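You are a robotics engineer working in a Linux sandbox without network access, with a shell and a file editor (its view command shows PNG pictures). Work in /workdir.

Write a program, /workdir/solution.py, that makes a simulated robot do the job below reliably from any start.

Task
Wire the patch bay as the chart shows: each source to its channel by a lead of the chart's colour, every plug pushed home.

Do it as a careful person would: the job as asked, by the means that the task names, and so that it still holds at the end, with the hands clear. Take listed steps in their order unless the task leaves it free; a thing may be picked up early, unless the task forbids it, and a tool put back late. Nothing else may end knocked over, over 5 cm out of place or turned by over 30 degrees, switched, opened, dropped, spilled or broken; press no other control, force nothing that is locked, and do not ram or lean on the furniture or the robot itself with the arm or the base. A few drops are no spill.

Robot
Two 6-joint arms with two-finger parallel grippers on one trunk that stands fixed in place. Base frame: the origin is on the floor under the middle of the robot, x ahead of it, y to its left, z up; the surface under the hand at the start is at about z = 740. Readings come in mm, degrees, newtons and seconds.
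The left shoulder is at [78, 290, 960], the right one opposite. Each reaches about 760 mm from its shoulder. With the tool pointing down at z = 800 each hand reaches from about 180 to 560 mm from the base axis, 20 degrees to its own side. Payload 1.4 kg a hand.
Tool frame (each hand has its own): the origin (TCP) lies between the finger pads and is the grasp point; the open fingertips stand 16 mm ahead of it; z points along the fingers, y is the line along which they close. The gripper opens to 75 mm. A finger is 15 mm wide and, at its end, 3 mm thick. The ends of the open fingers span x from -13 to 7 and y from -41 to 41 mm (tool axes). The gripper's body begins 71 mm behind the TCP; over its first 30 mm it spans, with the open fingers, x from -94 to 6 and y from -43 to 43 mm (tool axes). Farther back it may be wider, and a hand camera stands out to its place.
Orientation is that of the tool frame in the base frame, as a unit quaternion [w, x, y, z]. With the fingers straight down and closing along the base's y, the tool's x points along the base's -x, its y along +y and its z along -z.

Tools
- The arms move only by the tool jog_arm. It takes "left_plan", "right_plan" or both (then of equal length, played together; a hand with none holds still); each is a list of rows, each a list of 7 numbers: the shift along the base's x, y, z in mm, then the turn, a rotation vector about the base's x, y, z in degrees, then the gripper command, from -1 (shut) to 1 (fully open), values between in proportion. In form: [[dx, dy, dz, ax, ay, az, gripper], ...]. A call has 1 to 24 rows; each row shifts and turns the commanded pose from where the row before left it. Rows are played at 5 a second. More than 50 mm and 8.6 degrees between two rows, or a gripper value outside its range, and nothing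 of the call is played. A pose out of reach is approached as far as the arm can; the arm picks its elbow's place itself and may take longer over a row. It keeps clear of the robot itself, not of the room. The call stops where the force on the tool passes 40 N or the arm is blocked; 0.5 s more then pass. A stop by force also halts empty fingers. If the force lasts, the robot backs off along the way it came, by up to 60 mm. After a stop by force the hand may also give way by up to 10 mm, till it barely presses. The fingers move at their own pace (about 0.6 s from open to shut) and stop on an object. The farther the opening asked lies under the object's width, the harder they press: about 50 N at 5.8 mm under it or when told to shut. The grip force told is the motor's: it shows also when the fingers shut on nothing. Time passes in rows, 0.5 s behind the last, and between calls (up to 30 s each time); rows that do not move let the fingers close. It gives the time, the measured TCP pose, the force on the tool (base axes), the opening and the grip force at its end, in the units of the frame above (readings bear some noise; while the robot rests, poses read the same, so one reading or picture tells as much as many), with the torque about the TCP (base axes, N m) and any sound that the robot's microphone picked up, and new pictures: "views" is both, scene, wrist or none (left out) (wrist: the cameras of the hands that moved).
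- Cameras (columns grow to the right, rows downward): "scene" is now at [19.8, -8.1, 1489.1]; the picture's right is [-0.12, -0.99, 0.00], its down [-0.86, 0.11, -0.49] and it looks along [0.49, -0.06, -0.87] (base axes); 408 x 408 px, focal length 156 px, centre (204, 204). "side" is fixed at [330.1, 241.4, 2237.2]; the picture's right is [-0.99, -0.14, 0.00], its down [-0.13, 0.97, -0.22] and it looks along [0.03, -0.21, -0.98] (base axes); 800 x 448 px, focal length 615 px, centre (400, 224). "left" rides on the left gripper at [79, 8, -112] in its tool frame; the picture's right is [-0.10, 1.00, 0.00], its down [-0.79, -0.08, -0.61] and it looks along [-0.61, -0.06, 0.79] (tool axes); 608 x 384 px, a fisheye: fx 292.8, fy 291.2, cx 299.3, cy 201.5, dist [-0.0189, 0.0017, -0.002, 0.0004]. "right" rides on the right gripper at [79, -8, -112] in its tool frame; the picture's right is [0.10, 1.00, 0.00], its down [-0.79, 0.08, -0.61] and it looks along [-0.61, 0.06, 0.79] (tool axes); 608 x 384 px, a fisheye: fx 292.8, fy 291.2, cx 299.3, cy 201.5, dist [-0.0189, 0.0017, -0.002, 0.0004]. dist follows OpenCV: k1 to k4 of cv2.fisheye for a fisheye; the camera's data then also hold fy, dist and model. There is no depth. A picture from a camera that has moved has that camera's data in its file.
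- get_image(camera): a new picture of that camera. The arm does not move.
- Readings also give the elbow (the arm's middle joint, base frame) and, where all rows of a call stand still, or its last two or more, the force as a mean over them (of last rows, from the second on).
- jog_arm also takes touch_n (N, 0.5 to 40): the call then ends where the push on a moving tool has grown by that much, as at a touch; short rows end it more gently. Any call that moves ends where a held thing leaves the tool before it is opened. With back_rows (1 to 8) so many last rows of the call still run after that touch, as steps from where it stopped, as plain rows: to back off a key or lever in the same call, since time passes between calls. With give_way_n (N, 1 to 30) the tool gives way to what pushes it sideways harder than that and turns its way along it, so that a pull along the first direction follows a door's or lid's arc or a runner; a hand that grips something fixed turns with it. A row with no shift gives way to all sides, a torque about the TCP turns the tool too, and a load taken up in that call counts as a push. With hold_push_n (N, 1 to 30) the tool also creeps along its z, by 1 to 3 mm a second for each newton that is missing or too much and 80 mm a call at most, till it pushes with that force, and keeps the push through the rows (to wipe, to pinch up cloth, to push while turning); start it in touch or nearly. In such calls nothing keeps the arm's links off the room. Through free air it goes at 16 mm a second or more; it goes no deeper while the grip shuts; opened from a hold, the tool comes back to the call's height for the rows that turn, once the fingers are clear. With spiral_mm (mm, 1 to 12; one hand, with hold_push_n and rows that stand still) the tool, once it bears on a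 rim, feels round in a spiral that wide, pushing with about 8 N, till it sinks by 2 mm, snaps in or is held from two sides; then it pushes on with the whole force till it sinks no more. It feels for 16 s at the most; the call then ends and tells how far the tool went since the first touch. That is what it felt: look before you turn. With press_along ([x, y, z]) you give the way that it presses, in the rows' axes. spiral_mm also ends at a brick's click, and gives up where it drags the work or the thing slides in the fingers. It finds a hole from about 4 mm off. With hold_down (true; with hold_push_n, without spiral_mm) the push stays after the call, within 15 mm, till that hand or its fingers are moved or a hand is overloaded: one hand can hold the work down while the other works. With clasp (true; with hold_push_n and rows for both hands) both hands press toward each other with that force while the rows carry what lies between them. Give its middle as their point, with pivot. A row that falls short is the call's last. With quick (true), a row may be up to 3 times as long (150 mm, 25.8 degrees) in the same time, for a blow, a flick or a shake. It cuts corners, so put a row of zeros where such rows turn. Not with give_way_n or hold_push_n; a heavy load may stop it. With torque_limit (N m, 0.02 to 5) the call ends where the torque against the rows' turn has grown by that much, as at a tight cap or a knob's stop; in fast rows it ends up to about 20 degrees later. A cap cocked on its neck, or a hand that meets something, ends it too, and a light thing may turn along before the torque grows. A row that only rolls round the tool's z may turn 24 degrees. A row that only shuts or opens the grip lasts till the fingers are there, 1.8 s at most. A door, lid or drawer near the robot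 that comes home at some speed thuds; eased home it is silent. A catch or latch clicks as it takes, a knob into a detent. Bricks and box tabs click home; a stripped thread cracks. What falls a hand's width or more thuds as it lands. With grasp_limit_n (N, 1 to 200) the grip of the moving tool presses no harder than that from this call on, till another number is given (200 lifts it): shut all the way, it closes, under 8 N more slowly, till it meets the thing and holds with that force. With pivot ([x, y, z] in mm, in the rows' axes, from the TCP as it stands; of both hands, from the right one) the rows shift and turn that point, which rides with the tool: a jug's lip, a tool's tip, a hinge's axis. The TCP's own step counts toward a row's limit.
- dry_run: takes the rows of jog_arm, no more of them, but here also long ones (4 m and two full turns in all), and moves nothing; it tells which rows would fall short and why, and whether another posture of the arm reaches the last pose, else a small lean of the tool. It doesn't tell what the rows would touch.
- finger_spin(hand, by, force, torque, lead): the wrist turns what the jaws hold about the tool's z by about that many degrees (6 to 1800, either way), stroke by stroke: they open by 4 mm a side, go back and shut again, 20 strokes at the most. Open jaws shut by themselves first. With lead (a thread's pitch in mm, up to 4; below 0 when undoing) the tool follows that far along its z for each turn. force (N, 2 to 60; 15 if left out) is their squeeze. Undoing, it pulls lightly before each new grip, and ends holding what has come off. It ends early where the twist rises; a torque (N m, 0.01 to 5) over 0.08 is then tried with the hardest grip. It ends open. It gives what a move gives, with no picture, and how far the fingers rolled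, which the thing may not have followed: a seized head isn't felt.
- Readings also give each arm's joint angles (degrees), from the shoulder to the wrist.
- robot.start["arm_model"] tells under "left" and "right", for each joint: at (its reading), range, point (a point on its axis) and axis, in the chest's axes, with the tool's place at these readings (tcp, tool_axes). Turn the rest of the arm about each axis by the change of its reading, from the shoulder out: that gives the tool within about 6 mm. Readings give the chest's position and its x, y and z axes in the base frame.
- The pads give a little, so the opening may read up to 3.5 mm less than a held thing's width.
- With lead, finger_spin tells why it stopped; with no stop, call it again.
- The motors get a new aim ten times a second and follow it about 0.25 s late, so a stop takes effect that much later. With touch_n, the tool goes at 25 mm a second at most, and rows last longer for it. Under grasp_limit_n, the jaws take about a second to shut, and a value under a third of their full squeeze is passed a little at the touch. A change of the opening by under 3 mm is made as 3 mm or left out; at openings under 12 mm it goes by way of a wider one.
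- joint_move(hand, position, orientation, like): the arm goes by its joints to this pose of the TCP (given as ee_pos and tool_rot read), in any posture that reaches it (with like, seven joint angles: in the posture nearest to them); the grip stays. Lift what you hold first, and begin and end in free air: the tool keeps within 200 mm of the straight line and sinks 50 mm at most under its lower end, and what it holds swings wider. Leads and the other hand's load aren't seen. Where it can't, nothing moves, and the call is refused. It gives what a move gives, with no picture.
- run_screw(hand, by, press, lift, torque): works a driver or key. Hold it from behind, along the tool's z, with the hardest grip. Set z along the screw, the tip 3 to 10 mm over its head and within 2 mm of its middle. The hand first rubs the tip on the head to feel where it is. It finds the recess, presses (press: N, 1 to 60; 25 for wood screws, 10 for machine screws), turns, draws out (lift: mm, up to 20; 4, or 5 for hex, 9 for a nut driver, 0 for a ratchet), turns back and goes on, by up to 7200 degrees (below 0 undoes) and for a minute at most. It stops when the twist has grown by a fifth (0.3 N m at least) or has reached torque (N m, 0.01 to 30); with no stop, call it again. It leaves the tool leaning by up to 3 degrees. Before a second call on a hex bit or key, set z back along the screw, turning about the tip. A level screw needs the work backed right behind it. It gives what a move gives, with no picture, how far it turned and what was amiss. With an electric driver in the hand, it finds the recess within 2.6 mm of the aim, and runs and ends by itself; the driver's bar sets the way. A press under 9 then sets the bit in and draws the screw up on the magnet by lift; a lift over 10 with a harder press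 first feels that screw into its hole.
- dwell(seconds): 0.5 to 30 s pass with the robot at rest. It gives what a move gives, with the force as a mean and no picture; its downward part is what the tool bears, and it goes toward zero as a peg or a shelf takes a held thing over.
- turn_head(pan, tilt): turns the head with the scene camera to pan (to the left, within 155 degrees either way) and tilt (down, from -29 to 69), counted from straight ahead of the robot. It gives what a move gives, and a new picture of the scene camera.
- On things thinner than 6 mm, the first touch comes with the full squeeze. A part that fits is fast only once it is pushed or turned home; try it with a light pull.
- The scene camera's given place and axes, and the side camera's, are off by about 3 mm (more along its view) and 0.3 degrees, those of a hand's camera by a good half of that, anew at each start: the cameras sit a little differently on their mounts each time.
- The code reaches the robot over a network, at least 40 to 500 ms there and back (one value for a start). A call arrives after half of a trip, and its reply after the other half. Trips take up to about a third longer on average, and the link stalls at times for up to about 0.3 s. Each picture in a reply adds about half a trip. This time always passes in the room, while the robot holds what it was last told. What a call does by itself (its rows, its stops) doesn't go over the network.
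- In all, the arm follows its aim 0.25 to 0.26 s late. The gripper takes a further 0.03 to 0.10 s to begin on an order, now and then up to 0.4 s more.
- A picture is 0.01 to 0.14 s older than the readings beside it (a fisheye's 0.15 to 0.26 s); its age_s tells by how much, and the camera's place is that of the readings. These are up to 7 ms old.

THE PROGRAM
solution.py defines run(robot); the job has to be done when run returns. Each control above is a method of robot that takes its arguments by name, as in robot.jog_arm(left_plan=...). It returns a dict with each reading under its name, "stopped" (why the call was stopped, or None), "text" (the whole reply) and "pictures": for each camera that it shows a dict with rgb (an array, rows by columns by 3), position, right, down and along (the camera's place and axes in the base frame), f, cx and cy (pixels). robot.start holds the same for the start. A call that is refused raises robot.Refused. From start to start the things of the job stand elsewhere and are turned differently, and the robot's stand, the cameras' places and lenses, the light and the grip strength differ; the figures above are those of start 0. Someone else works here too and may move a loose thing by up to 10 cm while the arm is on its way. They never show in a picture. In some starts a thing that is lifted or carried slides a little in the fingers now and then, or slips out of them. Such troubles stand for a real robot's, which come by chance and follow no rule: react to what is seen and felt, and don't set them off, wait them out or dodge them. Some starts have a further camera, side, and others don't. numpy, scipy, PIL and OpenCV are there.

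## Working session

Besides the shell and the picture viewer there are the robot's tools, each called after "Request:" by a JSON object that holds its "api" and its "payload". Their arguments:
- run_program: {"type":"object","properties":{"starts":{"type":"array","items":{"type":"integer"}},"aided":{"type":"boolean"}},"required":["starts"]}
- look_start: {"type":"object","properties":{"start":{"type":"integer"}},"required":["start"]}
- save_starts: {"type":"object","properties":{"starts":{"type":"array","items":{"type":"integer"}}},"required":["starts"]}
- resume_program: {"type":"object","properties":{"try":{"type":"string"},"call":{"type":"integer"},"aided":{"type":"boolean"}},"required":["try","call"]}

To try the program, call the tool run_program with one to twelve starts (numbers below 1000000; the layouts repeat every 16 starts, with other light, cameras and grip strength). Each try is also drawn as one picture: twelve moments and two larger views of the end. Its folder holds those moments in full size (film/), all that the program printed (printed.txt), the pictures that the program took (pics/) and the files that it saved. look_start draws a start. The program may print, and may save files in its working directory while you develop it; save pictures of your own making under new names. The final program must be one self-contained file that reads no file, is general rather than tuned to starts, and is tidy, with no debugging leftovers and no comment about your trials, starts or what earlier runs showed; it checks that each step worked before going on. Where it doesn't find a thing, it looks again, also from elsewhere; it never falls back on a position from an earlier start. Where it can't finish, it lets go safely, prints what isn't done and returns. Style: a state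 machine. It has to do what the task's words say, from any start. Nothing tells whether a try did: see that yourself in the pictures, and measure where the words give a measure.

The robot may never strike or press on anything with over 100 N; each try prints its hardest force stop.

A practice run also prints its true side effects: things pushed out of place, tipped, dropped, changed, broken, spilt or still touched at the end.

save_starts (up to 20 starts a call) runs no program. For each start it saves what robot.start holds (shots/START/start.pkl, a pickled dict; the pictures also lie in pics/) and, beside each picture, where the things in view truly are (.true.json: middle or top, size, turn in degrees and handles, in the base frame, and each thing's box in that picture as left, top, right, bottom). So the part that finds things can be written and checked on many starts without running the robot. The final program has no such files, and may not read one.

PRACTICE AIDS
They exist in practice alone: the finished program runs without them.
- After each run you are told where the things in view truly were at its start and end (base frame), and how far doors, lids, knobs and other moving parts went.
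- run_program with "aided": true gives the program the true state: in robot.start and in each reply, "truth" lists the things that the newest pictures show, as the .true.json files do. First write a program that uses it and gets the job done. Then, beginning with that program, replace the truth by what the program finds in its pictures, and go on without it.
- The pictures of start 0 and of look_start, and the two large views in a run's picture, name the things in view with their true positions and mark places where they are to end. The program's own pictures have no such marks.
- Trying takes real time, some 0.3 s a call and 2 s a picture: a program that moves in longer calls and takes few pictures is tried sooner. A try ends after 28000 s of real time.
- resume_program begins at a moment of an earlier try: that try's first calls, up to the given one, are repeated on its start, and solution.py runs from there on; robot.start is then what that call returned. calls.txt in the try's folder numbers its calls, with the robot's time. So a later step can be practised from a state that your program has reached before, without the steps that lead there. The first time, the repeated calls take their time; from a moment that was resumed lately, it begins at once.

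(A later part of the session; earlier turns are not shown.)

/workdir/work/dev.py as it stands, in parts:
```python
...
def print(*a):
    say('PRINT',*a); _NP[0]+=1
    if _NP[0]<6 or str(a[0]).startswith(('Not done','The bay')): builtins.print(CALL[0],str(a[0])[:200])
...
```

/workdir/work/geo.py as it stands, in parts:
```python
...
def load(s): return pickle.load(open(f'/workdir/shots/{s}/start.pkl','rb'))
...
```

```bash
cd /workdir && cat src/i_fitter.py
```

```text
# ---------------------------------------------------------------------------
# Handling the leads
# ---------------------------------------------------------------------------

# How an arm stands to a jack: its roll about the plug, the jacks that must be empty for that,
# and those between whose plugs the fingers would only just fit.
Stance = collections.namedtuple("Stance", "cost arm jack roll empty tight", defaults=[frozenset()])


class Fitter(Cell):
    """Picks plugs up, carries and lays their leads, and pushes them into the jacks."""

    LANE = -125.0                   # bay x along which leads are carried and laid
    HOME_DEPTH = 28.0               # a pin that shows less deep than this isn't home
    SURE_DEPTH = 29.2               # and one that shows deeper than this is
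    PUSHES = ((16.0, 2.5), (21.0, 2.5), (24.0, 3.5), (26.0, 1.5), (28.0, 2.5))      # force and wiggle
    PULLS = (8.0, 12.0, 16.0, 20.0, 24.0, 28.0, 32.0)
    HOLD_FORCE = 28.0
    NUDGES = ((0, 0.5), (0, 2.2), (0, -1), (2.2, 0.5), (-2.2, 0.5), (0, -2.5))      # aims at a jack: leftward and up

    def __init__(self, robot):
        super().__init__(robot)
        self.seen_bay = self.bay    # as the working hand's last picture shows it
        self.holder = None          # the arm that is at the bay's top
        self.depths = {}            # how deep each plug was last seen in its jack

    # -- picking up and putting down

    @staticmethod
    def hover(pose):
        return pose.nudged(45 * UP + 10 * np.cross(pose.axes[:, 1], UP))

    @staticmethod
    def see_lying(arm, plug, raised, reach, failures):
        """From over it, find a plug within reach of where it is thought to lie; else propped on its tip; else further off.

        The more often it has failed, the poorer a fit will do; the fingers then tell whether it was right.
        """
        fits, flat = [], max(2.0 * raised, plug.centre[2] - TABLE_Z - PLUG_RADIUS)
        for lift, dip, width, heights, spread, least in (
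                (flat, 0.0, 1, (0,), (14, 14, 3.2, 14, 4.5) if flat > 1 else (14, 14, 1.2, 14, 1.5), 0.55),
                (10.0, 0.33, 1, (0,), (14, 14, 3.2, 14, 4.5), 0.7),
                (8.0, 0.0, 2, (-8, 0, 8, 16), (28, 28, 8, 28, 4.5), 0.6)):
            shifts = np.arange(-reach * width, reach * width + 1, 1.5)
            guess = Plug(plug.colour, [*plug.centre[:2], TABLE_Z + PLUG_RADIUS + lift], heading(plug.yaw) - dip * UP)
            found = fit_plug(arm.view, guess, np.cross(UP, guess.axis), spread,
                             (shifts[::2], shifts, heights, range(-14 * width, 14 * width + 1, 7), (0,)))
            fits.append((least - found.quality, found))
            if found.quality > least:
                break
        lacking, found = cheapest(fits)
        if lacking > 0.08 * min(failures, 3):
            raise Setback(f"the {plug.colour} plug isn't where it was")
        return found

    @staticmethod
    def shut_at(arm, pose, grip):
        """Come down to a pose with the fingers' ends on the table, and shut them."""
        above = pose.nudged(15 * UP)
        for _ in range(2):
            arm.settle(above, -UP, run=10, rest=0)
            if np.linalg.norm((arm.pose.origin - above.origin)[:2]) < 4:
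                break
        arm.move(pose.nudged(-2 * UP), speed=12, rest=0)
        for opening in (19.0, 0.0) if grip.uneven > 5 else (0.0,):      # a leaning hand has to sink as it shuts
            arm.press(-2.0 * UP, arm.pose([7, 0, 16]), rows=2, rest=0)
            arm.grip(opening, look=not opening)
        if grip.askew and arm.width > 13.2:
            arm.grip(arm.width + 8)
            arm.grip(0.0, look=True)
        if not grip.widths[0] < arm.width < grip.widths[1]:
            arm.let_go(grip.opening)
            raise Setback("the fingers didn't close on the plug alone")

    def pick(self, arm, plug, grip):
        """Take a plug from the table, anew if it sits too far forward or back in the fingers, and lift it a little."""
        pose, arm.gripped = grip.on(plug), grip.held(plug.colour)
        forward = pose.axes @ arm.gripped.axis
        pose = pose.nudged(2 * forward)
        for allowed in (5.5, 7.0, np.inf):
            self.shut_at(arm, pose, grip)
            found = self.fit_held(arm)
            slid = (found.centre - arm.gripped.centre) @ arm.gripped.axis
            if found.quality < 0.5 or abs(slid) < allowed or arm.room(pose.nudged(slid * forward)) < arm.LAST_ROOM + 1:
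                break
            arm.let_go(grip.opening)
            arm.follow(pose.nudged(18 * UP), speed=15, rest=0)
            pose = pose.nudged(slid * forward)
        arm.held, arm.trail = arm.gripped, [arm.reading]
        arm.follow(self.hover(pose), speed=20, look=True)
        self.see_held(arm)

    def way_out(self, plug):
        """The way from a plug toward the open table: the lane before the bay, or the ground beside it."""
        x, y, _ = self.bay.inverse(plug.centre)
        goal = (self.LANE, y) if x < 0 and abs(y) < BAY_LENGTH / 2 + 40 else (np.clip(x, self.LANE, 60), np.sign(y) * 340)
        way = self.bay.axes @ [goal[0] - x, goal[1] - y, 0]
        return unit(way) * min(np.linalg.norm(way), 80)

    def drag(self, arm, plug, grip):
        """Draw a plug that can't be picked up where it lies out into the open, by its pin, boot or cord."""
        pose = grip.on(plug)
        self.shut_at(arm, pose, grip)
        end, arm.trail = pose.nudged(self.way_out(plug) + 5 * UP), [arm.reading]
        arm.follow(pose.nudged(5 * UP), end, speed=12, rest=0)
        arm.let_go(26.0)
        arm.follow(end.nudged(45 * UP), speed=25, rest=0)

    @staticmethod
    def fit_held(arm):
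        """The plug between the fingers in the newest picture; a fit far from the last one has to be clearly better."""
        meant, last, across = arm.gripped, arm.held or arm.gripped, np.array([0.0, 1.0, 0.0])
        axes = np.array([meant.axis, across, np.cross(meant.axis, across)])
        as_before = np.concatenate([axes @ (last.centre - meant.centre), np.degrees(axes[1:] @ last.axis)])[:, None]
        anywhere = ((-6, 0, 6, 12), np.arange(-4, 5), np.arange(-7, 8), (0,), np.arange(-15, 16, 3))
        fits = [(fit_plug(arm.view.placed(arm.mount), meant, across, (3, 3, 3, 0.7, 7), search), favour)
                for search, favour in ((as_before, 0.12 * (last is not meant)), (anywhere, 0.0))]
        return max(fits, key=lambda fit: fit[0].quality + fit[1] - 2.6 * (fit[0].axis @ axes[2]) ** 2)[0]

    def see_held(self, arm):
        """Find the plug between the fingers in the newest picture."""
        found = self.fit_held(arm)
        if arm.width < 9 or found.quality < 0.33:
            raise Setback(f"the {found.colour} plug doesn't show between the fingers")
        arm.held = found

    def put_down(self, arm, spot):
        """Set the held plug on the table, leaning back no further than the gripper's body allows, and let go."""
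        pose, arm.trail = pose_for(arm.held, spot), []
        pose = pose.nudged(0, max(angles_of(pose.axes)[1] - MOST_TILT, 0) * pose.axes[:, 1], spot.centre)
        arm.move(pose.nudged(25 * UP), pose.nudged(-3 * UP), speed=15, rest=0)
        arm.trail = [arm.reading]
        arm.let_go(26.0)
        arm.follow(pose.nudged(45 * UP), speed=25, rest=0)

    # -- carrying

    def hanging(self, arm, held, point, height):
        """A pose in which the lead's other plug hangs with its tip at a height over a point, or None."""
        for tilt in (55, 42, 68, 30):
            axes = attitude(arm.radial(point), tilt)
            pose = Frame(point * [1, 1, 0] + (TABLE_Z + height) * UP - hanging_tip(held, axes), axes)
            if arm.room(pose) > 0 and self.hand_clearance(pose) > 20:
                return pose
        return None

    def carry(self, arm, start, goal):
        """Lift the held lead clear of the table and take it round the bay to hang still over a point."""
        x, y, _ = self.bay.inverse(start)
        first = np.array([min(x, 20), y if x < -40 else np.sign(y) * max(abs(y), BAY_LENGTH / 2 + 80), 0])
        last = self.bay.inverse(goal)
        corners = [first]
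        if abs(first[1] - last[1]) > 60:
            corners += [[min(self.LANE, first[0]), first[1], 0]] + [[self.LANE, last[1], 0]] * int(last[0] > -40)
        corners = self.bay(corners + [last])
        poses = [arm.pose.nudged(max(TABLE_Z + 130 - arm.pose.origin[2], 0) * UP)]
        for a, b in zip(corners, corners[1:]):
            for point in np.linspace(a, b, int(np.linalg.norm(b - a) / 70) + 2)[:-1]:
                poses += list(filter(None, (self.hanging(arm, arm.held, point, height) for height in (110, 80, 50, 20, -10))))[:1]
        end = self.hanging(arm, arm.held, goal, 25)
        if end is None:
            raise Setback(f"the {arm.hand} arm can't lift the lead there")
        arm.move(*poses, end, speed=30, rest=15)

    @staticmethod
    def lay(arm, landing, *poses, **options):
        """Lower a hanging lead so that its other plug tips over into the landing; then go on through poses."""
        touching = arm.pose.nudged(-25 * UP)
        arm.move(touching, touching.nudged(-45 * landing.axis - 45 * UP), *poses, speed=18, **options)

    def bring(self, arm, end, **options):
        """Take a plug to a pose in a bow over what lies between, and clear of the plugs in their jacks."""
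        x, y, z = self.bay.inverse((arm.pose.origin + end.origin) / 2)
        middle = self.bay([min(x, self.LANE + 10) if abs(y) < BAY_LENGTH / 2 + 50 else x, y, max(z, 110)])
        arm.move(Frame(middle, attitude(*(angles_of(arm.pose.axes) + angles_of(end.axes)) / 2)), end, speed=22, **options)

    # -- plugging in

    def slant(self, stance):
        """The direction in which the hand stands off from the plug, as seen along the jack."""
        return self.bay.axes @ turn([stance.roll, 0, 0]) @ UP

    def at_jack(self, held, stance, depth, bay=None):
        """The pose in which a held plug's tip is so far in its jack."""
        return pose_for(held, jack_plug(bay or self.seen_bay, stance.jack, held.colour, depth), stance.roll)

    def over_jack(self, held, stance):
        """The pose from which the hand looks at the jack before it goes down to it."""
        offset = 60 * self.slant(stance)
        return self.at_jack(held, stance, -28, self.bay).nudged(offset + (135 - JACKS[stance.jack, 2] - offset[2]) * UP)

    def see_bay(self, arm, anew=False):
        """Find the bay in the newest picture: afresh, or close to where the last one showed it."""
        bay, count = self.panel.locate(arm.view, self.bay) if anew else self.panel.track(arm.view, self.seen_bay)
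        if count < (9 if anew else 5):
            raise Setback("the bay's front doesn't show")
        self.seen_bay = bay
        if anew and count >= 14 and gap(upright(bay), self.bay)[0] > 20:
            self.bay = upright(bay)

    def tip_place(self, arm, jack):
        """Where the held plug's tip is from the jack's mouth, in the bay's axes."""
        self.see_bay(arm)
        self.see_held(arm)
        return self.seen_bay.inverse(arm.pose(arm.held.tip)) - JACKS[jack]

    def enter(self, stance):
        """From over a jack, bring the pin into its mouth."""
        arm, jack = stance.arm, stance.jack
        self.see_bay(arm, anew=True)
        self.see_held(arm)
        arm.restate_aim()
        lower = self.at_jack(arm.held, stance, -22)
        beside = lower.nudged(60 * self.slant(stance))
        arm.move(beside.nudged((arm.pose.origin[2] - beside.origin[2]) * UP), beside, lower, speed=20, look=True)
        self.see_bay(arm)
        bias = np.zeros(3)          # by how much the arm keeps missing
        for nudge in self.NUDGES:
            offset = np.array([0, *nudge])
            for attempt in range(5):
                pose = self.at_jack(arm.held, stance, -5).nudged(self.seen_bay.axes @ (offset - bias))
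                arm.settle(pose, self.seen_bay.axes[:, 0], look=True)
                miss = self.tip_place(arm, jack) - offset - [-5, 0, 0]
                askew = np.linalg.norm(np.cross(arm.pose.axes @ arm.held.axis, self.seen_bay.axes[:, 0]))
                if np.hypot(*miss[1:]) < 1.3 and abs(miss[0]) < 4 and askew < 0.04:
                    break
                if attempt:
                    bias = np.clip(bias + [0.3, 0.6, 0.6] * miss, -4, 4)
            inward = self.seen_bay.axes[:, 0]
            arm.play([arm.aim + step * arm.way(inward) for step in np.linspace(0, 10 - miss[0], 5)[1:]], rest=0)
            arm.press(6.0 * inward, arm.pose(arm.held.tip), advance=7, look=True)
            depth, *aside = self.tip_place(arm, jack)
            if depth > 7.5 and np.hypot(*aside) < 2.5:
                self.depths[jack] = depth
                return
            arm.relax(rest=0)
        raise Setback(f"the plug didn't find {jack_name(jack)}")

    def hold_pose(self, arm, jack, beside, berth=0.0):
        """A pose in which a hand can press on the bay's top while the other pushes from the pose `beside`, or None.

        The robot keeps its arms' aims apart, so these must be clear of each other as well as the arms.
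        """
        pusher, options = arm.fellow, []
        pushing = pusher.chain.solve(beside)
        give = pusher.give(pushing, 26 * self.bay.axes[:, 0])
        for y, yaw, tilt in itertools.product(np.linspace(-190, 190, 20), (-90, -65, -40), (10, 25, 40)):
            away = arm.side * (y - JACKS[jack, 1])
            if away > 0:
                options.append((abs(away - 110) / 100 + tilt / 60 + (yaw + 90) / 100, y, arm.side * yaw, tilt))
        for _, y, yaw, tilt in sorted(options):
            axes = self.bay.axes @ attitude(yaw, tilt)
            pose = Frame(self.bay([BAY_DEPTH / 2, y, BAY_HEIGHT]) - axes @ [0, 0, 17], axes)
            if arm.room(pose) > 2 and arm.room(pose.nudged(45 * UP)) > 0:
                joints = arm.chain.solve(pose)
                pressing = joints + arm.give(joints, -self.HOLD_FORCE * UP)
                if arm.distance(joints, pushing) > 12 and all(
                        arm.distance(pressing, pushing + share * give) > berth for share in (1.0, 0.65, 0.3)):
                    return pose
        return None

    def way_off(self, arm, pose):
        """Poses by which a hand leaves the bay's top, away from the other hand."""
        return [pose.nudged(40 * UP), pose.nudged(self.bay.axes @ [-30, arm.side * 110, 90])]

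    def hold_bay(self, stance, tries=0):
        """Press on the bay's top, so that it stays put while the other hand pushes; after vain tries, further from it."""
        arm, usual, berth = stance.arm.fellow, self.at_jack(USUAL_HOLD, stance, 12, self.bay), 20.0 * min(tries, 2)
        poses = (self.hold_pose(arm, stance.jack, beside, room)
                 for room in (berth, berth / 2, 0.0) for beside in (stance.arm.pose, usual))
        pose = next(filter(None, poses), None)
        if pose is None:
            raise Setback("no hand can hold the bay")
        self.aside.discard(arm.hand)
        arm.restate_aim()
        self.holder = arm
        arm.move(*self.way_off(arm, pose)[::-1], opening=1.0)
        arm.move(pose.nudged(-5 * UP), speed=15, rest=0)
        arm.press(-self.HOLD_FORCE * UP, arm.pose([0, 0, 17]), advance=1)

    def let_go_bay(self):
        """Stop pushing and take the holding hand away; where the robot finds it too close, that hand leans aside first."""
        arm = self.holder
        for last_try in (False, False, False, True):
            try:
                arm.fellow.relax()
                break
            except Setback:
                if last_try:
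                    raise
                arm.play([arm.aim + 20 * arm.way(arm.side * self.bay.axes[:, 1])], rest=0)
        arm.relax(rest=0)
        arm.move(*self.way_off(arm, arm.pose), self.rest_pose(arm), rest=0)
        self.holder = None
        self.aside.add(arm.hand)

    def relief(self, stance):
        """What to add to a push so that the hand stops leaning on the plug; along the fingers it spares the soft wrist."""
        return -np.clip(stance.arm.force @ self.slant(stance) - 3, 0, 8) * stance.arm.pose.axes[:, 2]

    def seat(self, stance, tries):
        """Push the entered plug home, harder and harder, and once more when it seems to be there."""
        arm, jack, last, relief = stance.arm, stance.jack, 0.0, np.zeros(3)
        self.hold_bay(stance, tries)
        for force, wiggle in self.PUSHES:
            if last > self.HOME_DEPTH + 2:
                force, wiggle = min(force, 22.0), 2.5
            arm.press(force * self.seen_bay.axes[:, 0] + relief, arm.pose(arm.held.tip), advance=4, wiggle=wiggle, look=True)
            relief += self.relief(stance)
            self.depths[jack] = depth = self.tip_place(arm, jack)[0]
            if last > self.HOME_DEPTH and (depth < last + 1.5 or depth > PIN_LENGTH + 3):
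                break
            last = depth
        self.let_go_bay()

    def shove(self, stance, tries):
        """Push a plug by the rear of its body, with the fingers loose round its boot so that they can't cant it."""
        arm, depth, relief = stance.arm, self.depths[stance.jack], np.zeros(3)
        self.reach_for(stance, REAR_HOLD, depth)
        arm.grip(2 * BOOT_RADII[0] + 0.5)
        arm.held, start = REAR_HOLD, arm.pose
        self.hold_bay(stance, tries)
        direction = self.seen_bay.axes[:, 0] - 0.06 * self.slant(stance)
        for force in (6.0, 15.0, 20.0, 24.0 + tries):
            arm.press(force * direction + relief, arm.pose(REAR_HOLD.boot), advance=4, wiggle=1.0 * (force > 10))
            relief += self.relief(stance)
            if gap(start, arm.pose)[0] > PIN_LENGTH - depth + 32:
                raise Setback(f"the fingers slid off the plug in {jack_name(stance.jack)}")
        self.let_go_bay()

    def pull(self, stance):
        """Draw the held plug out of its jack, pulling a little upward so that the hand stays off the table."""
        arm, inward = stance.arm, self.seen_bay.axes[:, 0]
        self.hold_bay(stance)
        start, upward = arm.pose(arm.held.tip), 0.4 if stance.jack >= COLUMNS else 0.2
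        for force in self.PULLS:
            arm.press(force * (upward * UP - inward), start - 15 * inward, wiggle=2.5)
            drawn = (start - arm.pose(arm.held.tip)) @ inward
            if drawn > 20:
                break
        self.let_go_bay()
        if drawn < 45:              # the bay may have come along instead
            arm.play([], look=True)
            self.see_bay(arm, anew=True)
            if self.tip_place(arm, stance.jack)[0] > 15:
                raise Setback(f"the plug doesn't come out of {jack_name(stance.jack)}")

    def back_off(self, stance):
        """Take the held plug out of the jack's mouth and clear of the other plugs."""
        arm, back = stance.arm, -self.bay.axes[:, 0]
        way = np.clip(self.seen_bay.inverse(arm.pose(arm.held.tip))[0] + 18, 0, 45)
        arm.follow(arm.pose.nudged(way * back), arm.pose.nudged((way + 5) * back + 60 * self.slant(stance)), speed=15)

    def release(self, stance):
        """Let go of a plug in its jack and draw back to look at it."""
        arm, back, slant = stance.arm, -self.seen_bay.axes[:, 0], self.slant(stance)
        arm.held = None
        arm.grip(21.0)
        start = arm.pose
        arm.follow(*map(start.nudged, (14 * slant + 5 * back, 45 * slant + 20 * back, 50 * slant + 25 * (back + UP))),
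                   speed=20, look=True)
        if gap(start, arm.pose)[0] < 30:
            raise Setback(f"the {arm.hand} hand didn't get clear of {jack_name(stance.jack)}")

    def depth_seen(self, view, jack, colour):
        """How deep a picture shows a plug in its jack: zero if the jack is empty, None if it doesn't show."""
        bay = self.seen_bay
        if jack in self.panel.matches(view, bay, 2, 0.97)[2]:
            return 0.0
        found = fit_plug(view, jack_plug(bay, jack, colour), bay.axes[:, 1], (12, 0.7, 0.7, 1.5, 1.5),
                         (np.arange(-24, 3, 2), (0,), (0,), (0,), (0,)))
        return float(bay.inverse(found.tip)[0]) if found.quality > 0.55 else None

    def view_jack(self, stance, aside=0.0):
        """Look at a jack from over it; or with a level hand from so far to the left, else as far to the right."""
        arm, over = stance.arm, self.over_jack(USUAL_HOLD, stance)
        pose = self.over_jack(USUAL_HOLD, stance._replace(roll=0)) if aside else over
        poses = (pose.nudged(self.bay.axes @ [-10, y, 15]) for y in (aside, -aside))
        self.travel(arm, next((pose for pose in poses if arm.room(pose) > 0), over), look=True, opening=21.0)
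        self.see_bay(arm, anew=True)

    def reach_for(self, stance, held, depth):
        """Bring the open fingers down to a plug that is so far in its jack."""
        arm, slant = stance.arm, self.slant(stance)
        self.view_jack(stance)
        pose = self.at_jack(held, stance, depth)
        arm.move(pose.nudged(55 * slant), speed=20, rest=0, opening=18.0 if stance.tight else 24.0)
        arm.settle(pose.nudged(25 * slant), -slant, look=True)
        self.see_bay(arm)
        arm.settle(self.at_jack(held, stance, depth), -slant, run=15)

    def regrip(self, stance):
        """Take hold again of a plug that is in its jack."""
        arm, held = stance.arm, PLUGGING_GRIPS[0].held(self.filled[stance.jack])
        self.reach_for(stance, held, self.depths[stance.jack] - 2)
        arm.grip(0.0, look=True)
        arm.gripped = arm.held = held
        self.tip_place(arm, stance.jack)
```

```bash
cd /workdir && find shots/15 -name "*.true.json" | head; python3 - <<'E'
import json,glob,collections
n=collections.Counter()
for f in glob.glob('shots/15/**/*.true.json',recursive=True):
    j=json.load(open(f)); print(type(j), str(j)[:300])
    break
E
ls work | tr '\n' ' ' | cut -c1-1500
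```

```text
shots/15/pics/000_side.true.json
shots/15/pics/000_scene.true.json
shots/15/pics/000_right.true.json
shots/15/pics/000_left.true.json
<class 'dict'> {'time_s': 0.0, 'things': [{'name': 'red patch lead', 'centre': [403.0, 229.0, 743.0], 'corners': [[374.0, 274.0, 742.0], [401.0, 157.0, 747.0], [439.0, 167.0, 747.0], [407.0, 284.0, 742.0]], 'top_z': 747.0, 'box': [427, 270, 467, 314]}, {'name': 'red patch plug', 'centre': [449.0, 132.0, 747.0], 's
a.png a.txt b.png b.txt c.png cal0.pkl cal11.pkl cal6.pkl caldata.pkl cap.py charts.pkl dbg.py dev.py e1.py e10.py e11.py e12.py e2.py e21.py e3.py e31.py e32.py e33.py e34.py e35.py e36.py e37.py e4.py e40.py e41.py e42.py e4b.py e5.py e6.py e7.py e70.py e71.py e72.py e73.py e8.py e80.py e81.py e82.py e83.py e9.py ed.py explib.py first0.pkl first1.pkl first10.pkl first11.pkl first12.pkl first13.pkl first14.pkl first15.pkl first2.pkl first3.pkl first4.pkl first5.pkl first6.pkl first7.pkl first8.pkl first9.pkl geo.py held_161.pkl held_169.pkl hlib.py kin.py leads0.pkl leads1.pkl leads10.pkl leads11.pkl leads12.pkl leads13.pkl leads2.pkl leads3.pkl leads4.pkl leads5.pkl leads6.pkl leads7.pkl leads8.pkl leads9.pkl m.png mk.py mont.py o0.png o0.txt o1.png o1.txt o2.png o2.txt o3.png picks.npy pics.py r_new.pkl r_old.pkl rows0.pkl rows1.pkl shifts_028.pkl src_v19 src_v20 src_v20b src_v22 src_v23 src_v24 src_v25 src_v28 src_v30 src_v31 src_v34 src_v35 sum.py t1.py t10.py t100.py t101.py t102.py t103.py t104.py t105.py t106.py t107.py t108.py t109.py t11.py t110.py t111.py t112.py t113.py t114.py t12.py t13.py t14.py t15.py t16.py t17.py t18.py t19.py t2.py t20.py t21.py t22.py t23.py t24.py t25.py t26.py t27.py t28.py t29.py t3.py t30.py t31.py t32.py t33.py t34.py t35.py t36.py t37.py t4.py t40.py t41.py t42.py t43.py t44.py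 t45.py t46.py t47.py t48.py t49.py t5.py t50.py t51.py t52.py t53.py t54.py t55.py t56.py t57.py t58.py t59.py t6.py t60.py t61.py t62.py t63.py t64.py t65.py
```

```bash
cd /workdir && python3 - <<'E'
import json,glob,collections
n=collections.Counter(); ex={}
for f in glob.glob('shots/15/pics/*.true.json'):
    for t in json.load(open(f))['things']: n[t['name']]+=1; ex[t['name']]=t
print(n)
for k in ex:
    if 'patch lead' not in k and 'patch plug' not in k: print(str(ex[k])[:260])
E
```

```text
Counter({'red patch plug': 24, 'blue patch plug': 16, 'red patch lead': 12, 'blue patch lead': 12})
```

```bash
cd /workdir && python3 - <<'E'
import json,glob,re,numpy as np,collections
st=collections.defaultdict(list)
for d in glob.glob('runs/02[58]_*')+glob.glob('runs/03[0145]_*'):
    c=[l for l in open(d+'/out.txt') if '] CHART' in l]
    if c:
        m=re.findall(r'\[([-\d\. ]+)\] (-?[\d\.]+)$',c[-1].strip())[0]; st[int(d.split('start')[1])%16].append([*map(float,m[0].split()[:2]),float(m[1])])
end={1133:((467,145.5),(437,-161),7),1281:((466,92),(452,-128),5),1283:((480,135),(493,-172),7),1284:((494.5,26),(530,-280),7),1286:((494,-32.5),(575,-329),7),1287:((485,136),(460,-170),7),1289:((481,-14),(500,-321),7),1290:((491,175),(529,-130),7),1291:((469,-9),(436,-315),7),1292:((498,146),(456,-70),5),1294:((492,44),(491,-176),5),1295:((528,135),(492,-171),7)}
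for s,(a,b,n) in end.items():
    x,y,w=np.median(st[s%16],0); c0=np.array([x,y])+55*np.array([np.cos(np.radians(w)),np.sin(np.radians(w))])
    a,b=np.array(a,float),np.array(b,float); u=(a-b)/np.linalg.norm(a-b); nrm=np.array([u[1],-u[0]]); c=a-176*u+(17+55)*nrm
    print(s,(c-c0).round(0),round(np.linalg.norm(c-c0)),round(np.degrees(np.arctan2(nrm[1],nrm[0]))-w,1),'sd',np.std(st[s%16],0).round(1),len(st[s%16]))
E
grep "] TIP" runs/035_start1295/out.txt | tr -d '[]' | awk '{print $1,$4,$(NF-3),$(NF-2),$NF}' | awk 'p!=$2{printf "\n%s j%s:",$1,$2} {printf " %d/%d", $3,$5; p=$2}'
```

```text
1133 [ 17. -17.] 24 -2.5 sd [1.5 2.6 0.2] 5
1281 [15. 10.] 18 -1.9 sd [1.3 1.2 0.1] 4
1283 [18. -4.] 18 1.9 sd [1.9 1.8 0.3] 5
1284 [41. -3.] 41 6.7 sd [2.3 2.4 0.3] 5
1286 [52. 12.] 54 12.1 sd [1.3 1.5 0.1] 5
1287 [ 20. -14.] 25 -0.8 sd [1.6 2.  0.2] 6
1289 [ 18. -11.] 21 3.2 sd [0.5 0.7 0.1] 3
1290 [22. 10.] 24 3.3 sd [1.9 2.7 0.2] 5
1291 [17.  1.] 17 0.2 sd [1.4 1.9 0.1] 6
1292 [ 28. -11.] 30 -4.4 sd [1.5 1.6 0.2] 4
1294 [22.  4.] 22 -0.6 sd [0.8 1.8 0.2] 5
1295 [36. 10.] 37 -4.0 sd [1.6 2.  0.2] 4

37 j3: 490/-3 490/-3 490/-3 490/-3 486/-3 489/-3 492/-3
69 j14: 490/-3 491/-3 487/-2 490/-2 492/-3
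103 j13: 499/0 499/0 495/-1 498/-2 500/0
137 j6: 493/-3 493/-3 488/-2 491/-3 492/-2
169 j12: 499/-1 499/-1 496/-2 498/-2 505/-2 507/-4
201 j1: 495/-5 495/-5 492/-5 497/-4 498/-5
234 j11: 507/-2 506/-2 502/-3 505/-3 507/-2 509/-2
268 j4: 498/-5 498/-5 498/-5 498/-5 494/-5 497/-4 499/-5
302 j2: 496/-5 496/-5 493/-5 497/-4 497/-5
334 j9: 508/-2 503/-3 504/-3 508/-3 509/-2
367 j15: 497/-5 497/-5 493/-4 495/-5 499/-4 501/-3
398 j8: 503/-4 505/-4 500/-3 503/-3 504/-3
434 j16: 504/-4 504/-4 500/-3 502/-3 504/-3 504/-3 504/-3 504/-3
469 j5: 503/-4 503/-4 499/-3 502/-3 503/-3 505/-4
534 j7: 505/-4 505/-4 500/-3 502/-3 504/-3 505/-3
563 j17: 493/-1 494/-1 494/-1 496/-2 497/-2 497/-2
662 j10: 511/-2 511/-1 506/-2 512/-3 514/-4 519/-6 524/-6 525/-8
717 j0: 528/-6 528/-6 522/-7 522/-7 526/-7 528/-6
```

```bash
cd /workdir && cat > work/t115.py <<'E'
import sys,glob,re,numpy as np
# bay movement at the jack, push by push
tot=[]
for d in sorted(sum([glob.glob('/workdir/runs/%s_*'%r) for r in sys.argv[1:]],[])):
    seq=[];mv='';st=''
    def flush():
        global seq
        if len(seq)>1:
            s=[q for q in seq if q[0]=='seat']; e=[q for q in seq if q[0]=='ente']
            if s and e:
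                m=s[-1][3]-e[0][3]; w=s[-1][4]-e[0][4]; tot.append((mv,m,w,len(s)))
                if m>7 or abs(w)>3: print(d[-4:],seq[0][1],mv,' '.join('%s%d:%+.0f/%+.1f'%(q[0][0],q[2],q[3]-seq[0][3],q[4]-seq[0][4]) for q in e[-2:]+s))
        seq=[]
    for l in open(d+'/out.txt'):
        if '] MOVE' in l: flush(); mv=l.split()[3]
        if '] STATE' in l: st=l.split()[3][:4]
        if '] TIP' in l:
            p=l.replace('[',' ').replace(']',' ').split(); seq.append((st,int(p[0]),float(p[4]),float(p[-4]),float(p[-1])))
    flush()
print(len(tot),np.percentile([t[1] for t in tot],[5,50,90,99]))
E
python3 work/t115.py 034 035
```

```text
1120 113 L5l-47 e-5:-2/+0.1 e12:-2/-0.6 s21:+2/-0.5 s28:+4/+0.3 s31:+9/-0.7 s30:+9/-0.3
1122 725 L2l-47 e-5:-1/-0.3 e15:-4/-0.5 s27:-1/-0.6 s33:+4/-2.4 s35:+8/-3.2
1124 107 L4l-47 e-5:+0/+0.1 e14:-2/-0.5 s25:+2/+0.0 s34:+5/+0.5 s33:+7/+0.0
1126 518 L7r+47 e-5:+0/-0.1 e10:-2/-0.1 s21:+0/-0.3 s31:+4/+0.6 s32:+8/+1.7
1126 549 U9r+0 e-5:-0/+0.1 e13:-2/-0.6 s27:+1/-0.9 s32:+4/+0.5 s32:+8/+1.7
1127 540 L9r+47 e-4:+4/-0.5 e13:+2/-0.5 s22:+7/-1.4 s31:+6/-0.8 s30:+7/-0.8
1130 451 L2l-47 e-4:+0/+0.1 e15:-4/-0.3 s25:-2/-0.7 s31:+4/-1.3 s35:+10/-3.3
1131 352 L4l-47 e-5:+0/-0.2 e12:-2/-0.6 s23:+2/-0.6 s32:+5/+0.3 s35:+8/+0.1
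1131 656 L2l-47 e-6:+1/+0.0 e9:-2/-0.4 s18:+2/-2.7 s26:+7/-3.7 s29:+12/-5.0 s28:+15/-4.7
1281 434 L4l-47 e-6:+0/+0.0 e11:-3/-0.3 s20:+1/+0.0 s24:+7/-0.4 s27:+13/-1.7 s27:+13/-1.5 s29:+15/-2.6
1284 779 L9r+47 e-6:-1/+0.5 e12:-2/+0.4 s23:-0/+0.1 s30:+2/+0.5 s32:+7/+1.6 s31:+12/+3.0
1286 510 L7r+47 e-4:+1/-0.2 e8:+1/-0.2 s20:+2/-0.1 s25:+7/+0.8 s25:+12/+2.4 s26:+16/+3.4 s26:+21/+4.8
1286 562 U9r+0 e-4:-0/+0.5 e13:-2/+0.0 s24:-1/+0.4 s30:+4/+1.5 s31:+8/+3.1
1286 746 L9r+47 e-4:+1/-0.2 e17:+1/-0.4 s31:+5/-1.1 s31:+8/+1.9
1286 821 U1r+22 e-5:+1/+0.0 e11:+1/+0.7 s24:+4/+0.7 s29:+5/+0.3 s30:+8/+0.9
1289 484 L7r+47 e-4:-1/+0.0 e12:-2/+0.1 s25:+1/-0.3 s30:+6/+0.8 s31:+9/+1.8
1292 477 L4l-47 e-4:+0/+0.1 e14:-4/-0.5 s25:+0/+0.0 s31:+6/-0.9 s33:+10/-3.3
1292 638 L2l-47 e-4:+1/+0.1 e14:+0/+0.3 s26:+4/+0.8 s33:+11/+1.2 s35:+13/-0.4
1294 225 L6l-47 e-4:-0/-0.1 e10:-1/-0.5 s22:+3/+0.1 s25:+6/+0.6 s32:+7/+0.7
1295 169 L4l-47 e-4:-0/+0.1 e12:-3/-0.5 s25:-1/-0.5 s33:+6/-1.1 s33:+8/-2.6
1295 662 L2l-47 e-4:+0/+0.3 e10:-4/-0.4 s15:+2/-0.9 s16:+3/-2.4 s20:+9/-4.2 s22:+14/-4.0 s26:+14/-5.8
413 [-0.54   2.3    5.9   13.084]
```

```bash
cd /workdir && cat src/b_arm.py
```

```text
# ---------------------------------------------------------------------------
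# Arms
# ---------------------------------------------------------------------------

class Setback(Exception):
    """A step did not work; the job looks again and plans anew."""


class Snag(Setback):
    """A hand has caught a cord that holds it back."""


class Chain:
    """An arm's kinematics, from the model that the robot gives."""

    USED = [0, 1, 3, 4, 5, 6]       # of the seven angles in a reading, one never moves

    def __init__(self, start, hand):
        model = start["arm_model"][hand]
        chest = Frame(start["chest position"], np.array(start["chest axes"], float).T)
        self.zero = np.array(model["at"], float)[self.USED]
        self.low, self.high = np.array(model["range"], float)[self.USED].T
        self.points = chest(model["point"])[self.USED]
        self.hinges = unit(np.array(model["axis"], float)[self.USED] @ chest.axes.T)
        u, _, v = np.linalg.svd(chest.axes @ np.array(model["tool_axes"], float).T)
        self.tool = Frame(chest(model["tcp"]), u @ v)

    def links(self, joints):
        """The tool's pose, and each joint's point and axis."""
        rotation, shift = np.eye(3), np.zeros(3)
        points, hinges = np.empty((6, 3)), np.empty((6, 3))
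        for i in range(6):
            points[i], hinges[i] = rotation @ self.points[i] + shift, rotation @ self.hinges[i]
            step = turn(hinges[i] * (joints[i] - self.zero[i]))
            rotation, shift = step @ rotation, step @ (shift - points[i]) + points[i]
        return Frame(shift, rotation) @ self.tool, points, hinges

    def pose(self, joints):
        return self.links(joints)[0]

    def jacobian(self, joints, point=None):
        """Shift of a point on the tool (mm) and turn of the tool (degrees) per degree of each joint."""
        tool, points, hinges = self.links(joints)
        lever = (tool.origin if point is None else point) - points
        return np.vstack([np.radians(np.cross(hinges, lever).T), hinges.T])

    def solve(self, pose):
        """Joint angles, elbow up, for a tool pose; None if it is too far. Limits are not checked.

        The first joint swings the arm's plane, the next three bend in it, and the last two meet
        in the wrist, so the angles follow in closed form.
        """
        def swing(hinge, a, b):
            return np.degrees(np.arctan2(hinge @ np.cross(a, b), a @ b - (a @ hinge) * (b @ hinge)))

        p, h, change = self.points, self.hinges, pose @ self.tool.inverse
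        wrist = p[5] + h[5] * ((p[4] - p[5]) @ h[5])
        goal = change(wrist)
        first = swing(h[0], wrist - p[0], goal - p[0])
        back = turn(-first * h[0])
        rotation, goal = back @ change.axes, back @ (goal - p[0]) + p[0]
        last = rotation @ h[5]
        if abs(last @ h[1]) > 0.9995:
            return None
        sideways = unit(np.cross(last, h[1])) * np.sign(np.cross(h[5], h[1]) @ h[4])
        pitch = swing(h[1], h[4], sideways)
        level = turn(pitch * h[1])
        fifth = swing(h[4], h[5], level.T @ last)
        sixth = swing(h[5], h[4], (level @ turn(fifth * h[4])).T @ rotation @ h[4])
        upper, fore, reach = (v - h[1] * (v @ h[1]) for v in (
            p[2] - p[1], p[3] - p[2], goal - level @ (wrist - p[3]) - p[1]))
        cosine = (reach @ reach - upper @ upper - fore @ fore) / (2 * np.linalg.norm(upper) * np.linalg.norm(fore))
        if abs(cosine) > 1:
            return None
        bend = swing(h[1], upper, fore)
        third = np.sign(bend) * np.degrees(np.arccos(cosine)) - bend
        second = swing(h[1], upper + turn(third * h[1]) @ fore, reach)
        senses = np.sign(h[1:4] @ h[1])
        return wrap(self.zero + [first, *(senses * [second, third, pitch - second - third]), fifth, sixth])

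    def polish(self, joints, pose):
        """Joint angles that meet a pose exactly, from angles that nearly do."""
        for _ in range(2):
            tool = self.pose(joints)
            error = np.concatenate([pose.origin - tool.origin, turn_vector(pose.axes @ tool.axes.T)])
            joints = joints + np.linalg.lstsq(self.jacobian(joints), error, rcond=1e-4)[0]
        return joints


def gap(a, b):
    """Distance (mm) and angle (degrees) between two poses."""
    return np.linalg.norm(b.origin - a.origin), np.linalg.norm(turn_vector(b.axes @ a.axes.T))


class Arm:
    """One soft arm, steered in joint angles so that friction, backlash and give can be made up for."""

    STIFFNESS = np.array([80.0, 80.0, 80.0, 10.0, 10.0, 10.0])      # N m per radian
    FRICTION = np.array([0.48, 1.1, 0.88, 0.8, 0.64, 0.54])         # degrees that a moving joint lags
    BACKLASH = np.array([0.15, 0.1, 0.05, 0.55, 0.6, 1.4])          # degrees that a link trails its motor
    MARGINS = np.array([[4.0, 4.0, 30.0, 4.0, 6.0, 4.0],            # degrees kept from the joints' lower limits
                        [4.0, 4.0, 10.0, 4.0, 6.0, 4.0]])           # and from their upper ones
    LAST_ROOM = -2.5                                                # how far corrections may eat into them
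    CORD_REACH = 220.0                                              # a caught cord is taut before a hand has gone so far
    MOST_LAG = (176.0, 34.0)                                        # a little more counts as a blocked arm
    GIRTHS = np.repeat([68.0, 68.0, 52.0, 40.0, 52.0], 6)           # room that the robot keeps round the skeleton

    def __init__(self, robot, hand):
        self.robot, self.hand, self.side = robot, hand, 1 if hand == "left" else -1
        self.fellow = None          # the other arm
        self.chain = Chain(robot.start, hand)
        self.offsets = np.zeros(6)
        self.lags = np.array([-self.FRICTION, self.FRICTION])
        self.aim = self.reading = self.chain.polish(self.chain.zero, self.read_pose(robot.start))
        self.cut_short = False      # whether a call has ended early since the aim was last told outright
        self.sense = np.zeros(6)
        self.force = np.zeros(3)
        self.trail = []             # the aims since the fingers were down among the cords, while one may hang on them
        self.opening = self.width = robot.start[hand + "_grip_width"]
        self.mount = None
        self.view = None
        self.gripped = None         # where a plug was meant to sit in the fingers, in the tool's frame
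        self.held = None            # where it was last seen to sit

    # -- where the arm is

    def read_pose(self, reply):
        w, x, y, z = reply[self.hand + "_tool_rot"]
        return Frame(reply[self.hand + "_ee_pos"], Rotation.from_quat([x, y, z, w]).as_matrix())

    @property
    def joints(self):
        """The best guess of the true joint angles."""
        return self.reading + self.offsets - self.BACKLASH * np.tanh((self.aim - self.reading) / 0.3)

    @property
    def pose(self):
        return self.chain.pose(self.joints)

    def room(self, pose):
        """Degrees that all joints have to spare in a pose; below zero if it lies beyond the arm.

        Each 2 mm between the hand's camera and the robot's own stand count as a degree.
        """
        joints = self.chain.solve(pose)
        if joints is None:
            return -90.0
        joints, (x, _, z) = joints - self.offsets, pose(CAMERA)
        spare = np.array([joints - self.chain.low, self.chain.high - joints]) - self.MARGINS
        return float(min(spare.min(), (x - np.interp(z, (880, 910), (202, 158))) / 2))

    def solve(self, pose, spare=0.0):
        """True joint angles for a pose, or None if it lies beyond the arm."""
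        return self.chain.polish(self.chain.solve(pose), pose) if self.room(pose) > spare else None

    def nearest(self, pose):
        """True joint angles that come as close to a pose as the arm can."""
        def miss(joints):
            tool = self.chain.pose(joints)
            return np.concatenate([tool.origin - pose.origin, 2 * turn_vector(tool.axes @ pose.axes.T)])

        low, high = [self.chain.low, self.chain.high] + self.offsets + [[1], [-1]] * (self.MARGINS + self.LAST_ROOM)
        return least_squares(miss, self.joints, bounds=(np.minimum(low, self.joints - 0.1), np.maximum(high, self.joints + 0.1))).x

    @property
    def strained(self):
        """Whether something pulls on the hand; the soft wrist tells of a sideways pull sooner than the force does."""
        force = np.linalg.norm(self.force)
        return force > 12.5 or force > 6 and abs(self.aim - self.reading)[4] > 5.5

    @property
    def adrift(self):
        """Whether the robot's commanded pose may differ from the reckoned aim."""
        return self.cut_short or np.any(np.abs(self.aim - self.reading) > 3.5 * self.FRICTION)

    def radial(self, point):
        """The yaw in which the arm reaches a point without turning its wrist."""
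        return yaw_of(point - self.chain.points[0])

    def skeleton(self, joints):
        """Points along the forearm, the hand and the camera's bracket."""
        pose, (_, _, elbow, pitch, _, wrist), _ = self.chain.links(joints)
        palm = pose([-30, 0, -60])
        ends = ((elbow, pitch), (pitch, wrist), (wrist, palm), (palm, pose.origin), (wrist, pose(CAMERA)))
        return np.vstack([np.linspace(a, b, 6) for a, b in ends])

    def distance(self, joints, others):
        """How much room is left between this arm and its fellow."""
        return (cdist(self.skeleton(joints), self.fellow.skeleton(others)) - np.add.outer(self.GIRTHS, self.GIRTHS)).min()

    def give(self, joints, force, point=None):
        """Degrees by which the motors must aim past the joints to bear with a pure force on a point of the tool."""
        return np.degrees(np.degrees(self.chain.jacobian(joints, point)[:3]).T @ force / 1000 / self.STIFFNESS)

    def way(self, direction):
        """Degrees of each joint per mm of straight travel."""
        return np.linalg.solve(self.chain.jacobian(self.joints), np.concatenate([unit(direction), np.zeros(3)]))

    # -- talking to the robot

    def take(self, reply):
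        """Note what a reply tells of this arm. After a stop, both arms aim at where they are."""
        read = self.read_pose(reply)
        self.reading = self.chain.polish(np.array(reply[self.hand + "_joint angles"], float)[Chain.USED], read)
        self.width = reply[self.hand + "_grip_width"]
        self.force = np.array(reply[self.hand + "_wrist_force"], float)
        if reply["stopped"]:
            self.aim, self.cut_short = self.reading, True
        picture = reply["pictures"].get(self.hand)
        if picture is not None:
            if self.mount is None:
                u, _, v = np.linalg.svd(np.array([picture[k] for k in ("right", "down", "along")], float).T)
                self.mount = read.inverse @ Frame(picture["position"], u @ v)
            self.view = View(picture, self.pose @ self.mount)
            self.view.mask_hand(self.mount, self.width)

    def send(self, aims, look):
        """Play one call, with a row for each aim."""
        aims = [self.aim] + aims
        poses, grip = [self.chain.pose(aim) for aim in aims], float(np.clip(self.opening / 37.5 - 1, -1, 1))
        rows = [[*np.round([*(b.origin - a.origin), *turn_vector(b.axes @ a.axes.T)], 6).tolist(), grip]
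                for a, b in zip(poses, poses[1:])]
        reply = self.robot.jog_arm(**{self.hand + "_plan": rows}, **({"views": "wrist"} if look else {}))
        self.aim = aims[-1]
        short = re.search(r"out of reach.*\(row (\d+): ([^;]*); short by ([\d.]+) mm", reply["text"])
        if short:
            row = int(short[1])
            missing = min(float(short[3]) / (gap(poses[row - 1], poses[row])[0] + 1e-6), 1)
            self.aim, self.cut_short = aims[row] + missing * (aims[row - 1] - aims[row]), True
        before = self.chain.pose(self.reading)
        self.take(reply)
        self.fellow.take(reply)
        if short and not reply["stopped"] and not np.any(np.array(rows)[:, :6]):        # it has only given up a strain
            self.aim = self.chain.polish(self.aim, Frame(poses[-1].origin, before.axes))
        elif reply["stopped"] or short:
            raise Setback(f"the {self.hand} arm: {reply['stopped'] or short[2]}")

    def play(self, aims, rest=1, look=False, opening=None):
        """Send the motors through these aims, one a row, and wait `rest` rows."""
        if opening is not None:
            self.opening = opening
        rows = [self.aim]
        for aim in aims:
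            distance, angle = gap(self.chain.pose(rows[-1]), self.chain.pose(aim))
            rows += list(np.linspace(rows[-1], aim, int(max(distance / 44, angle / 7.5)) + 2)[1:])
        rows = rows[1:] + rows[-1:] * (rest + look)
        calls = -(-len(rows) // 24)
        for call in range(calls):
            self.send(rows[call * len(rows) // calls:(call + 1) * len(rows) // calls], look and call == calls - 1)

    def restate_aim(self):
        """In free air, tell the robot the aim outright if it is in doubt; rows only ever add to the last one."""
        if self.adrift:
            pose = self.chain.pose(self.aim)
            with contextlib.suppress(self.robot.Refused):
                reply = self.robot.joint_move(hand=self.hand, position=pose.origin.tolist(), like=np.insert(self.aim, 2, 0).tolist(),
                                              orientation=np.roll(Rotation.from_matrix(pose.axes).as_quat(), 1).tolist())
                self.cut_short = False
                self.take(reply)
                self.fellow.take(reply)

    def grip(self, opening, look=False):
        self.play([], rest=4, look=look, opening=opening)

    def let_go(self, opening):
        """Stop bearing on what the fingers hold, and open them."""
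        self.held = None
        self.play([self.reading], rest=0)
        self.grip(opening)

    # -- moving

    def paced(self, path, speed):
        """Joint angles along a path, one set a row, easing in and out."""
        poses = [self.chain.pose(joints) for joints in path]
        costs = [max(distance / speed, angle / min(7.0, speed / 4), np.abs(b - a).max() / 9)
                 for (distance, angle), a, b in zip(map(gap, poses, poses[1:]), path, path[1:])]
        marks = np.concatenate([[0], np.cumsum(costs)])
        count = int(np.ceil(marks[-1])) + 2
        paces = np.minimum(np.minimum(np.arange(1, count + 1) / 2, (np.arange(count, 0, -1) / 3) ** 1.5), 1)
        stations = np.cumsum(paces) / paces.sum() * marks[-1]
        return np.array([np.interp(stations, marks, column) for column in np.transpose(path)]).T

    def aims_for(self, targets):
        """Motor aims that bring the links to these true angles against friction and backlash."""
        aims, here = [], self.joints
        for target in targets:
            moving = np.abs(target - here) > 0.04
            self.sense = np.where(moving, np.sign(target - here), self.sense)
            here = np.where(moving, target, here)
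            lag = np.where(self.sense > 0, self.lags[1], self.lags[0]) * np.abs(self.sense)
            aims.append(target - self.offsets + self.sense * self.BACKLASH + lag)
        return aims

    def line(self, start, end):
        """Joint angles along a straight line, leaving out what is beyond reach on the way."""
        first, last = angles_of(start.axes), angles_of(end.axes)
        count = int(max(np.linalg.norm(end.origin - start.origin) / 25, np.abs(last - first).max() / 8)) + 1
        poses = [Frame(start.origin + share * (end.origin - start.origin), attitude(*(first + share * (last - first))))
                 for share in np.linspace(0, 1, count + 1)[1:]]
        return [self.solve(pose, self.LAST_ROOM) for pose in poses if self.room(pose) > self.LAST_ROOM]

    def feel_way(self, aims, **options):
        """Play aims; if the hand is then held back, take it back along its trail."""
        self.play(aims, **options)
        self.trail += aims
        if self.strained:
            self.play([])
        if self.strained:
            trail, self.trail = self.trail, self.trail[:1]
            self.play(trail[::-1])
            raise Snag(f"the {self.hand} hand has caught a cord")
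        if gap(self.chain.pose(self.trail[0]), self.chain.pose(self.aim))[0] > self.CORD_REACH:
            self.trail = []

    def follow(self, *poses, speed=40.0, **options):
        """Go in straight lines through poses, as far as they are within reach; in short steps while a cord may catch."""
        path = [self.joints] * 2
        for start, end in zip((self.pose,) + poses, poses):
            path += self.line(start, end)
        if self.room(poses[-1]) <= self.LAST_ROOM:
            path.append(self.nearest(poses[-1]))
        aims = self.aims_for(self.paced(path, speed))
        while self.trail:
            places = np.array([self.chain.pose(aim).origin for aim in [self.aim] + aims])
            count = max(np.sum(np.cumsum(np.linalg.norm(np.diff(places, axis=0), axis=1)) < 62), 1)
            if count >= len(aims) - 1:
                return self.feel_way(aims, **options)
            self.feel_way(aims[:count], rest=0)
            aims = aims[count:]
        self.play(aims, **options)

    def move(self, *poses, **options):
        """Follow poses to the last one, which has to be within reach."""
        if self.room(poses[-1]) < self.LAST_ROOM:
            raise Setback(f"the {self.hand} arm can't reach {np.round(poses[-1].origin)}")
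        self.follow(*poses, **options)

    def settle(self, pose, direction, run=8.0, **options):
        """Come to a pose exactly, by a run-up in which every joint already turns as it will next."""
        target, self.trail = self.solve(pose, self.LAST_ROOM), []
        if target is None:
            raise Setback(f"the {self.hand} arm can't reach {np.round(pose.origin)}")
        way = np.linalg.solve(self.chain.jacobian(target), np.concatenate([unit(direction), np.zeros(3)]))
        sense = np.where(way < 0, -1.0, 1.0)
        back = target - run * way - sense * (0.1 + 0.3 * self.FRICTION + 0.3 * self.BACKLASH)
        there = list(self.paced([self.joints, back], 25.0)[1:])
        ahead = [back + share * (target - back) for share in (0.0, 0.35, 0.65, 0.85, 0.95, 1.0)]
        self.play(self.aims_for(there + ahead), **options)
        self.lags[(sense > 0).astype(int), np.arange(6)] = sense * np.clip(sense * (self.aim - self.reading), 0, 2.5 * self.FRICTION)

    def bounded(self, give):
        """As much of a give as the robot allows."""
        here = self.chain.pose(self.reading)
        for share in 0.985 ** np.arange(90):
            aim = self.reading + share * give
            if (np.all(np.array(gap(here, self.chain.pose(aim))) < self.MOST_LAG)
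                    and np.all((aim > self.chain.low + 2) & (aim < self.chain.high - 2))):
                break
        return share * give

    def press(self, force, point, advance=0.0, wiggle=0.0, rows=4, **options):
        """Bear with a pure force on a point of the tool, expecting it to yield by `advance` mm.

        With a wiggle, the tool then circles about that point by so many degrees, which frees a canted pin.
        """
        way = self.way(force)
        give = self.bounded(self.give(self.joints, force, point) + advance * way + np.where(way > 0, self.lags[1], self.lags[0]))
        aims = list(np.linspace(self.aim, self.reading + give, rows + 1)[1:])
        if wiggle:
            across = unit(np.cross(UP, force))
            turns = np.hstack([np.zeros((2, 3)), wiggle * np.array([across, np.cross(unit(force), across)])])
            swings = np.linalg.solve(self.chain.jacobian(self.joints, point), turns.T)
            aims += [self.reading + self.bounded(give + size * swings @ heading(45 * row)[:2])
                     for row, size in enumerate([0.5] + [1] * 8 + [0.5, 0])]
        self.play(aims, **options)

    def relax(self, **options):
        """Stop bearing on anything."""
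        for rows in (5, 1):
            self.play(np.linspace(self.aim, self.reading, rows + 1)[1:], **(options if rows == 1 else {"rest": 0}))
```

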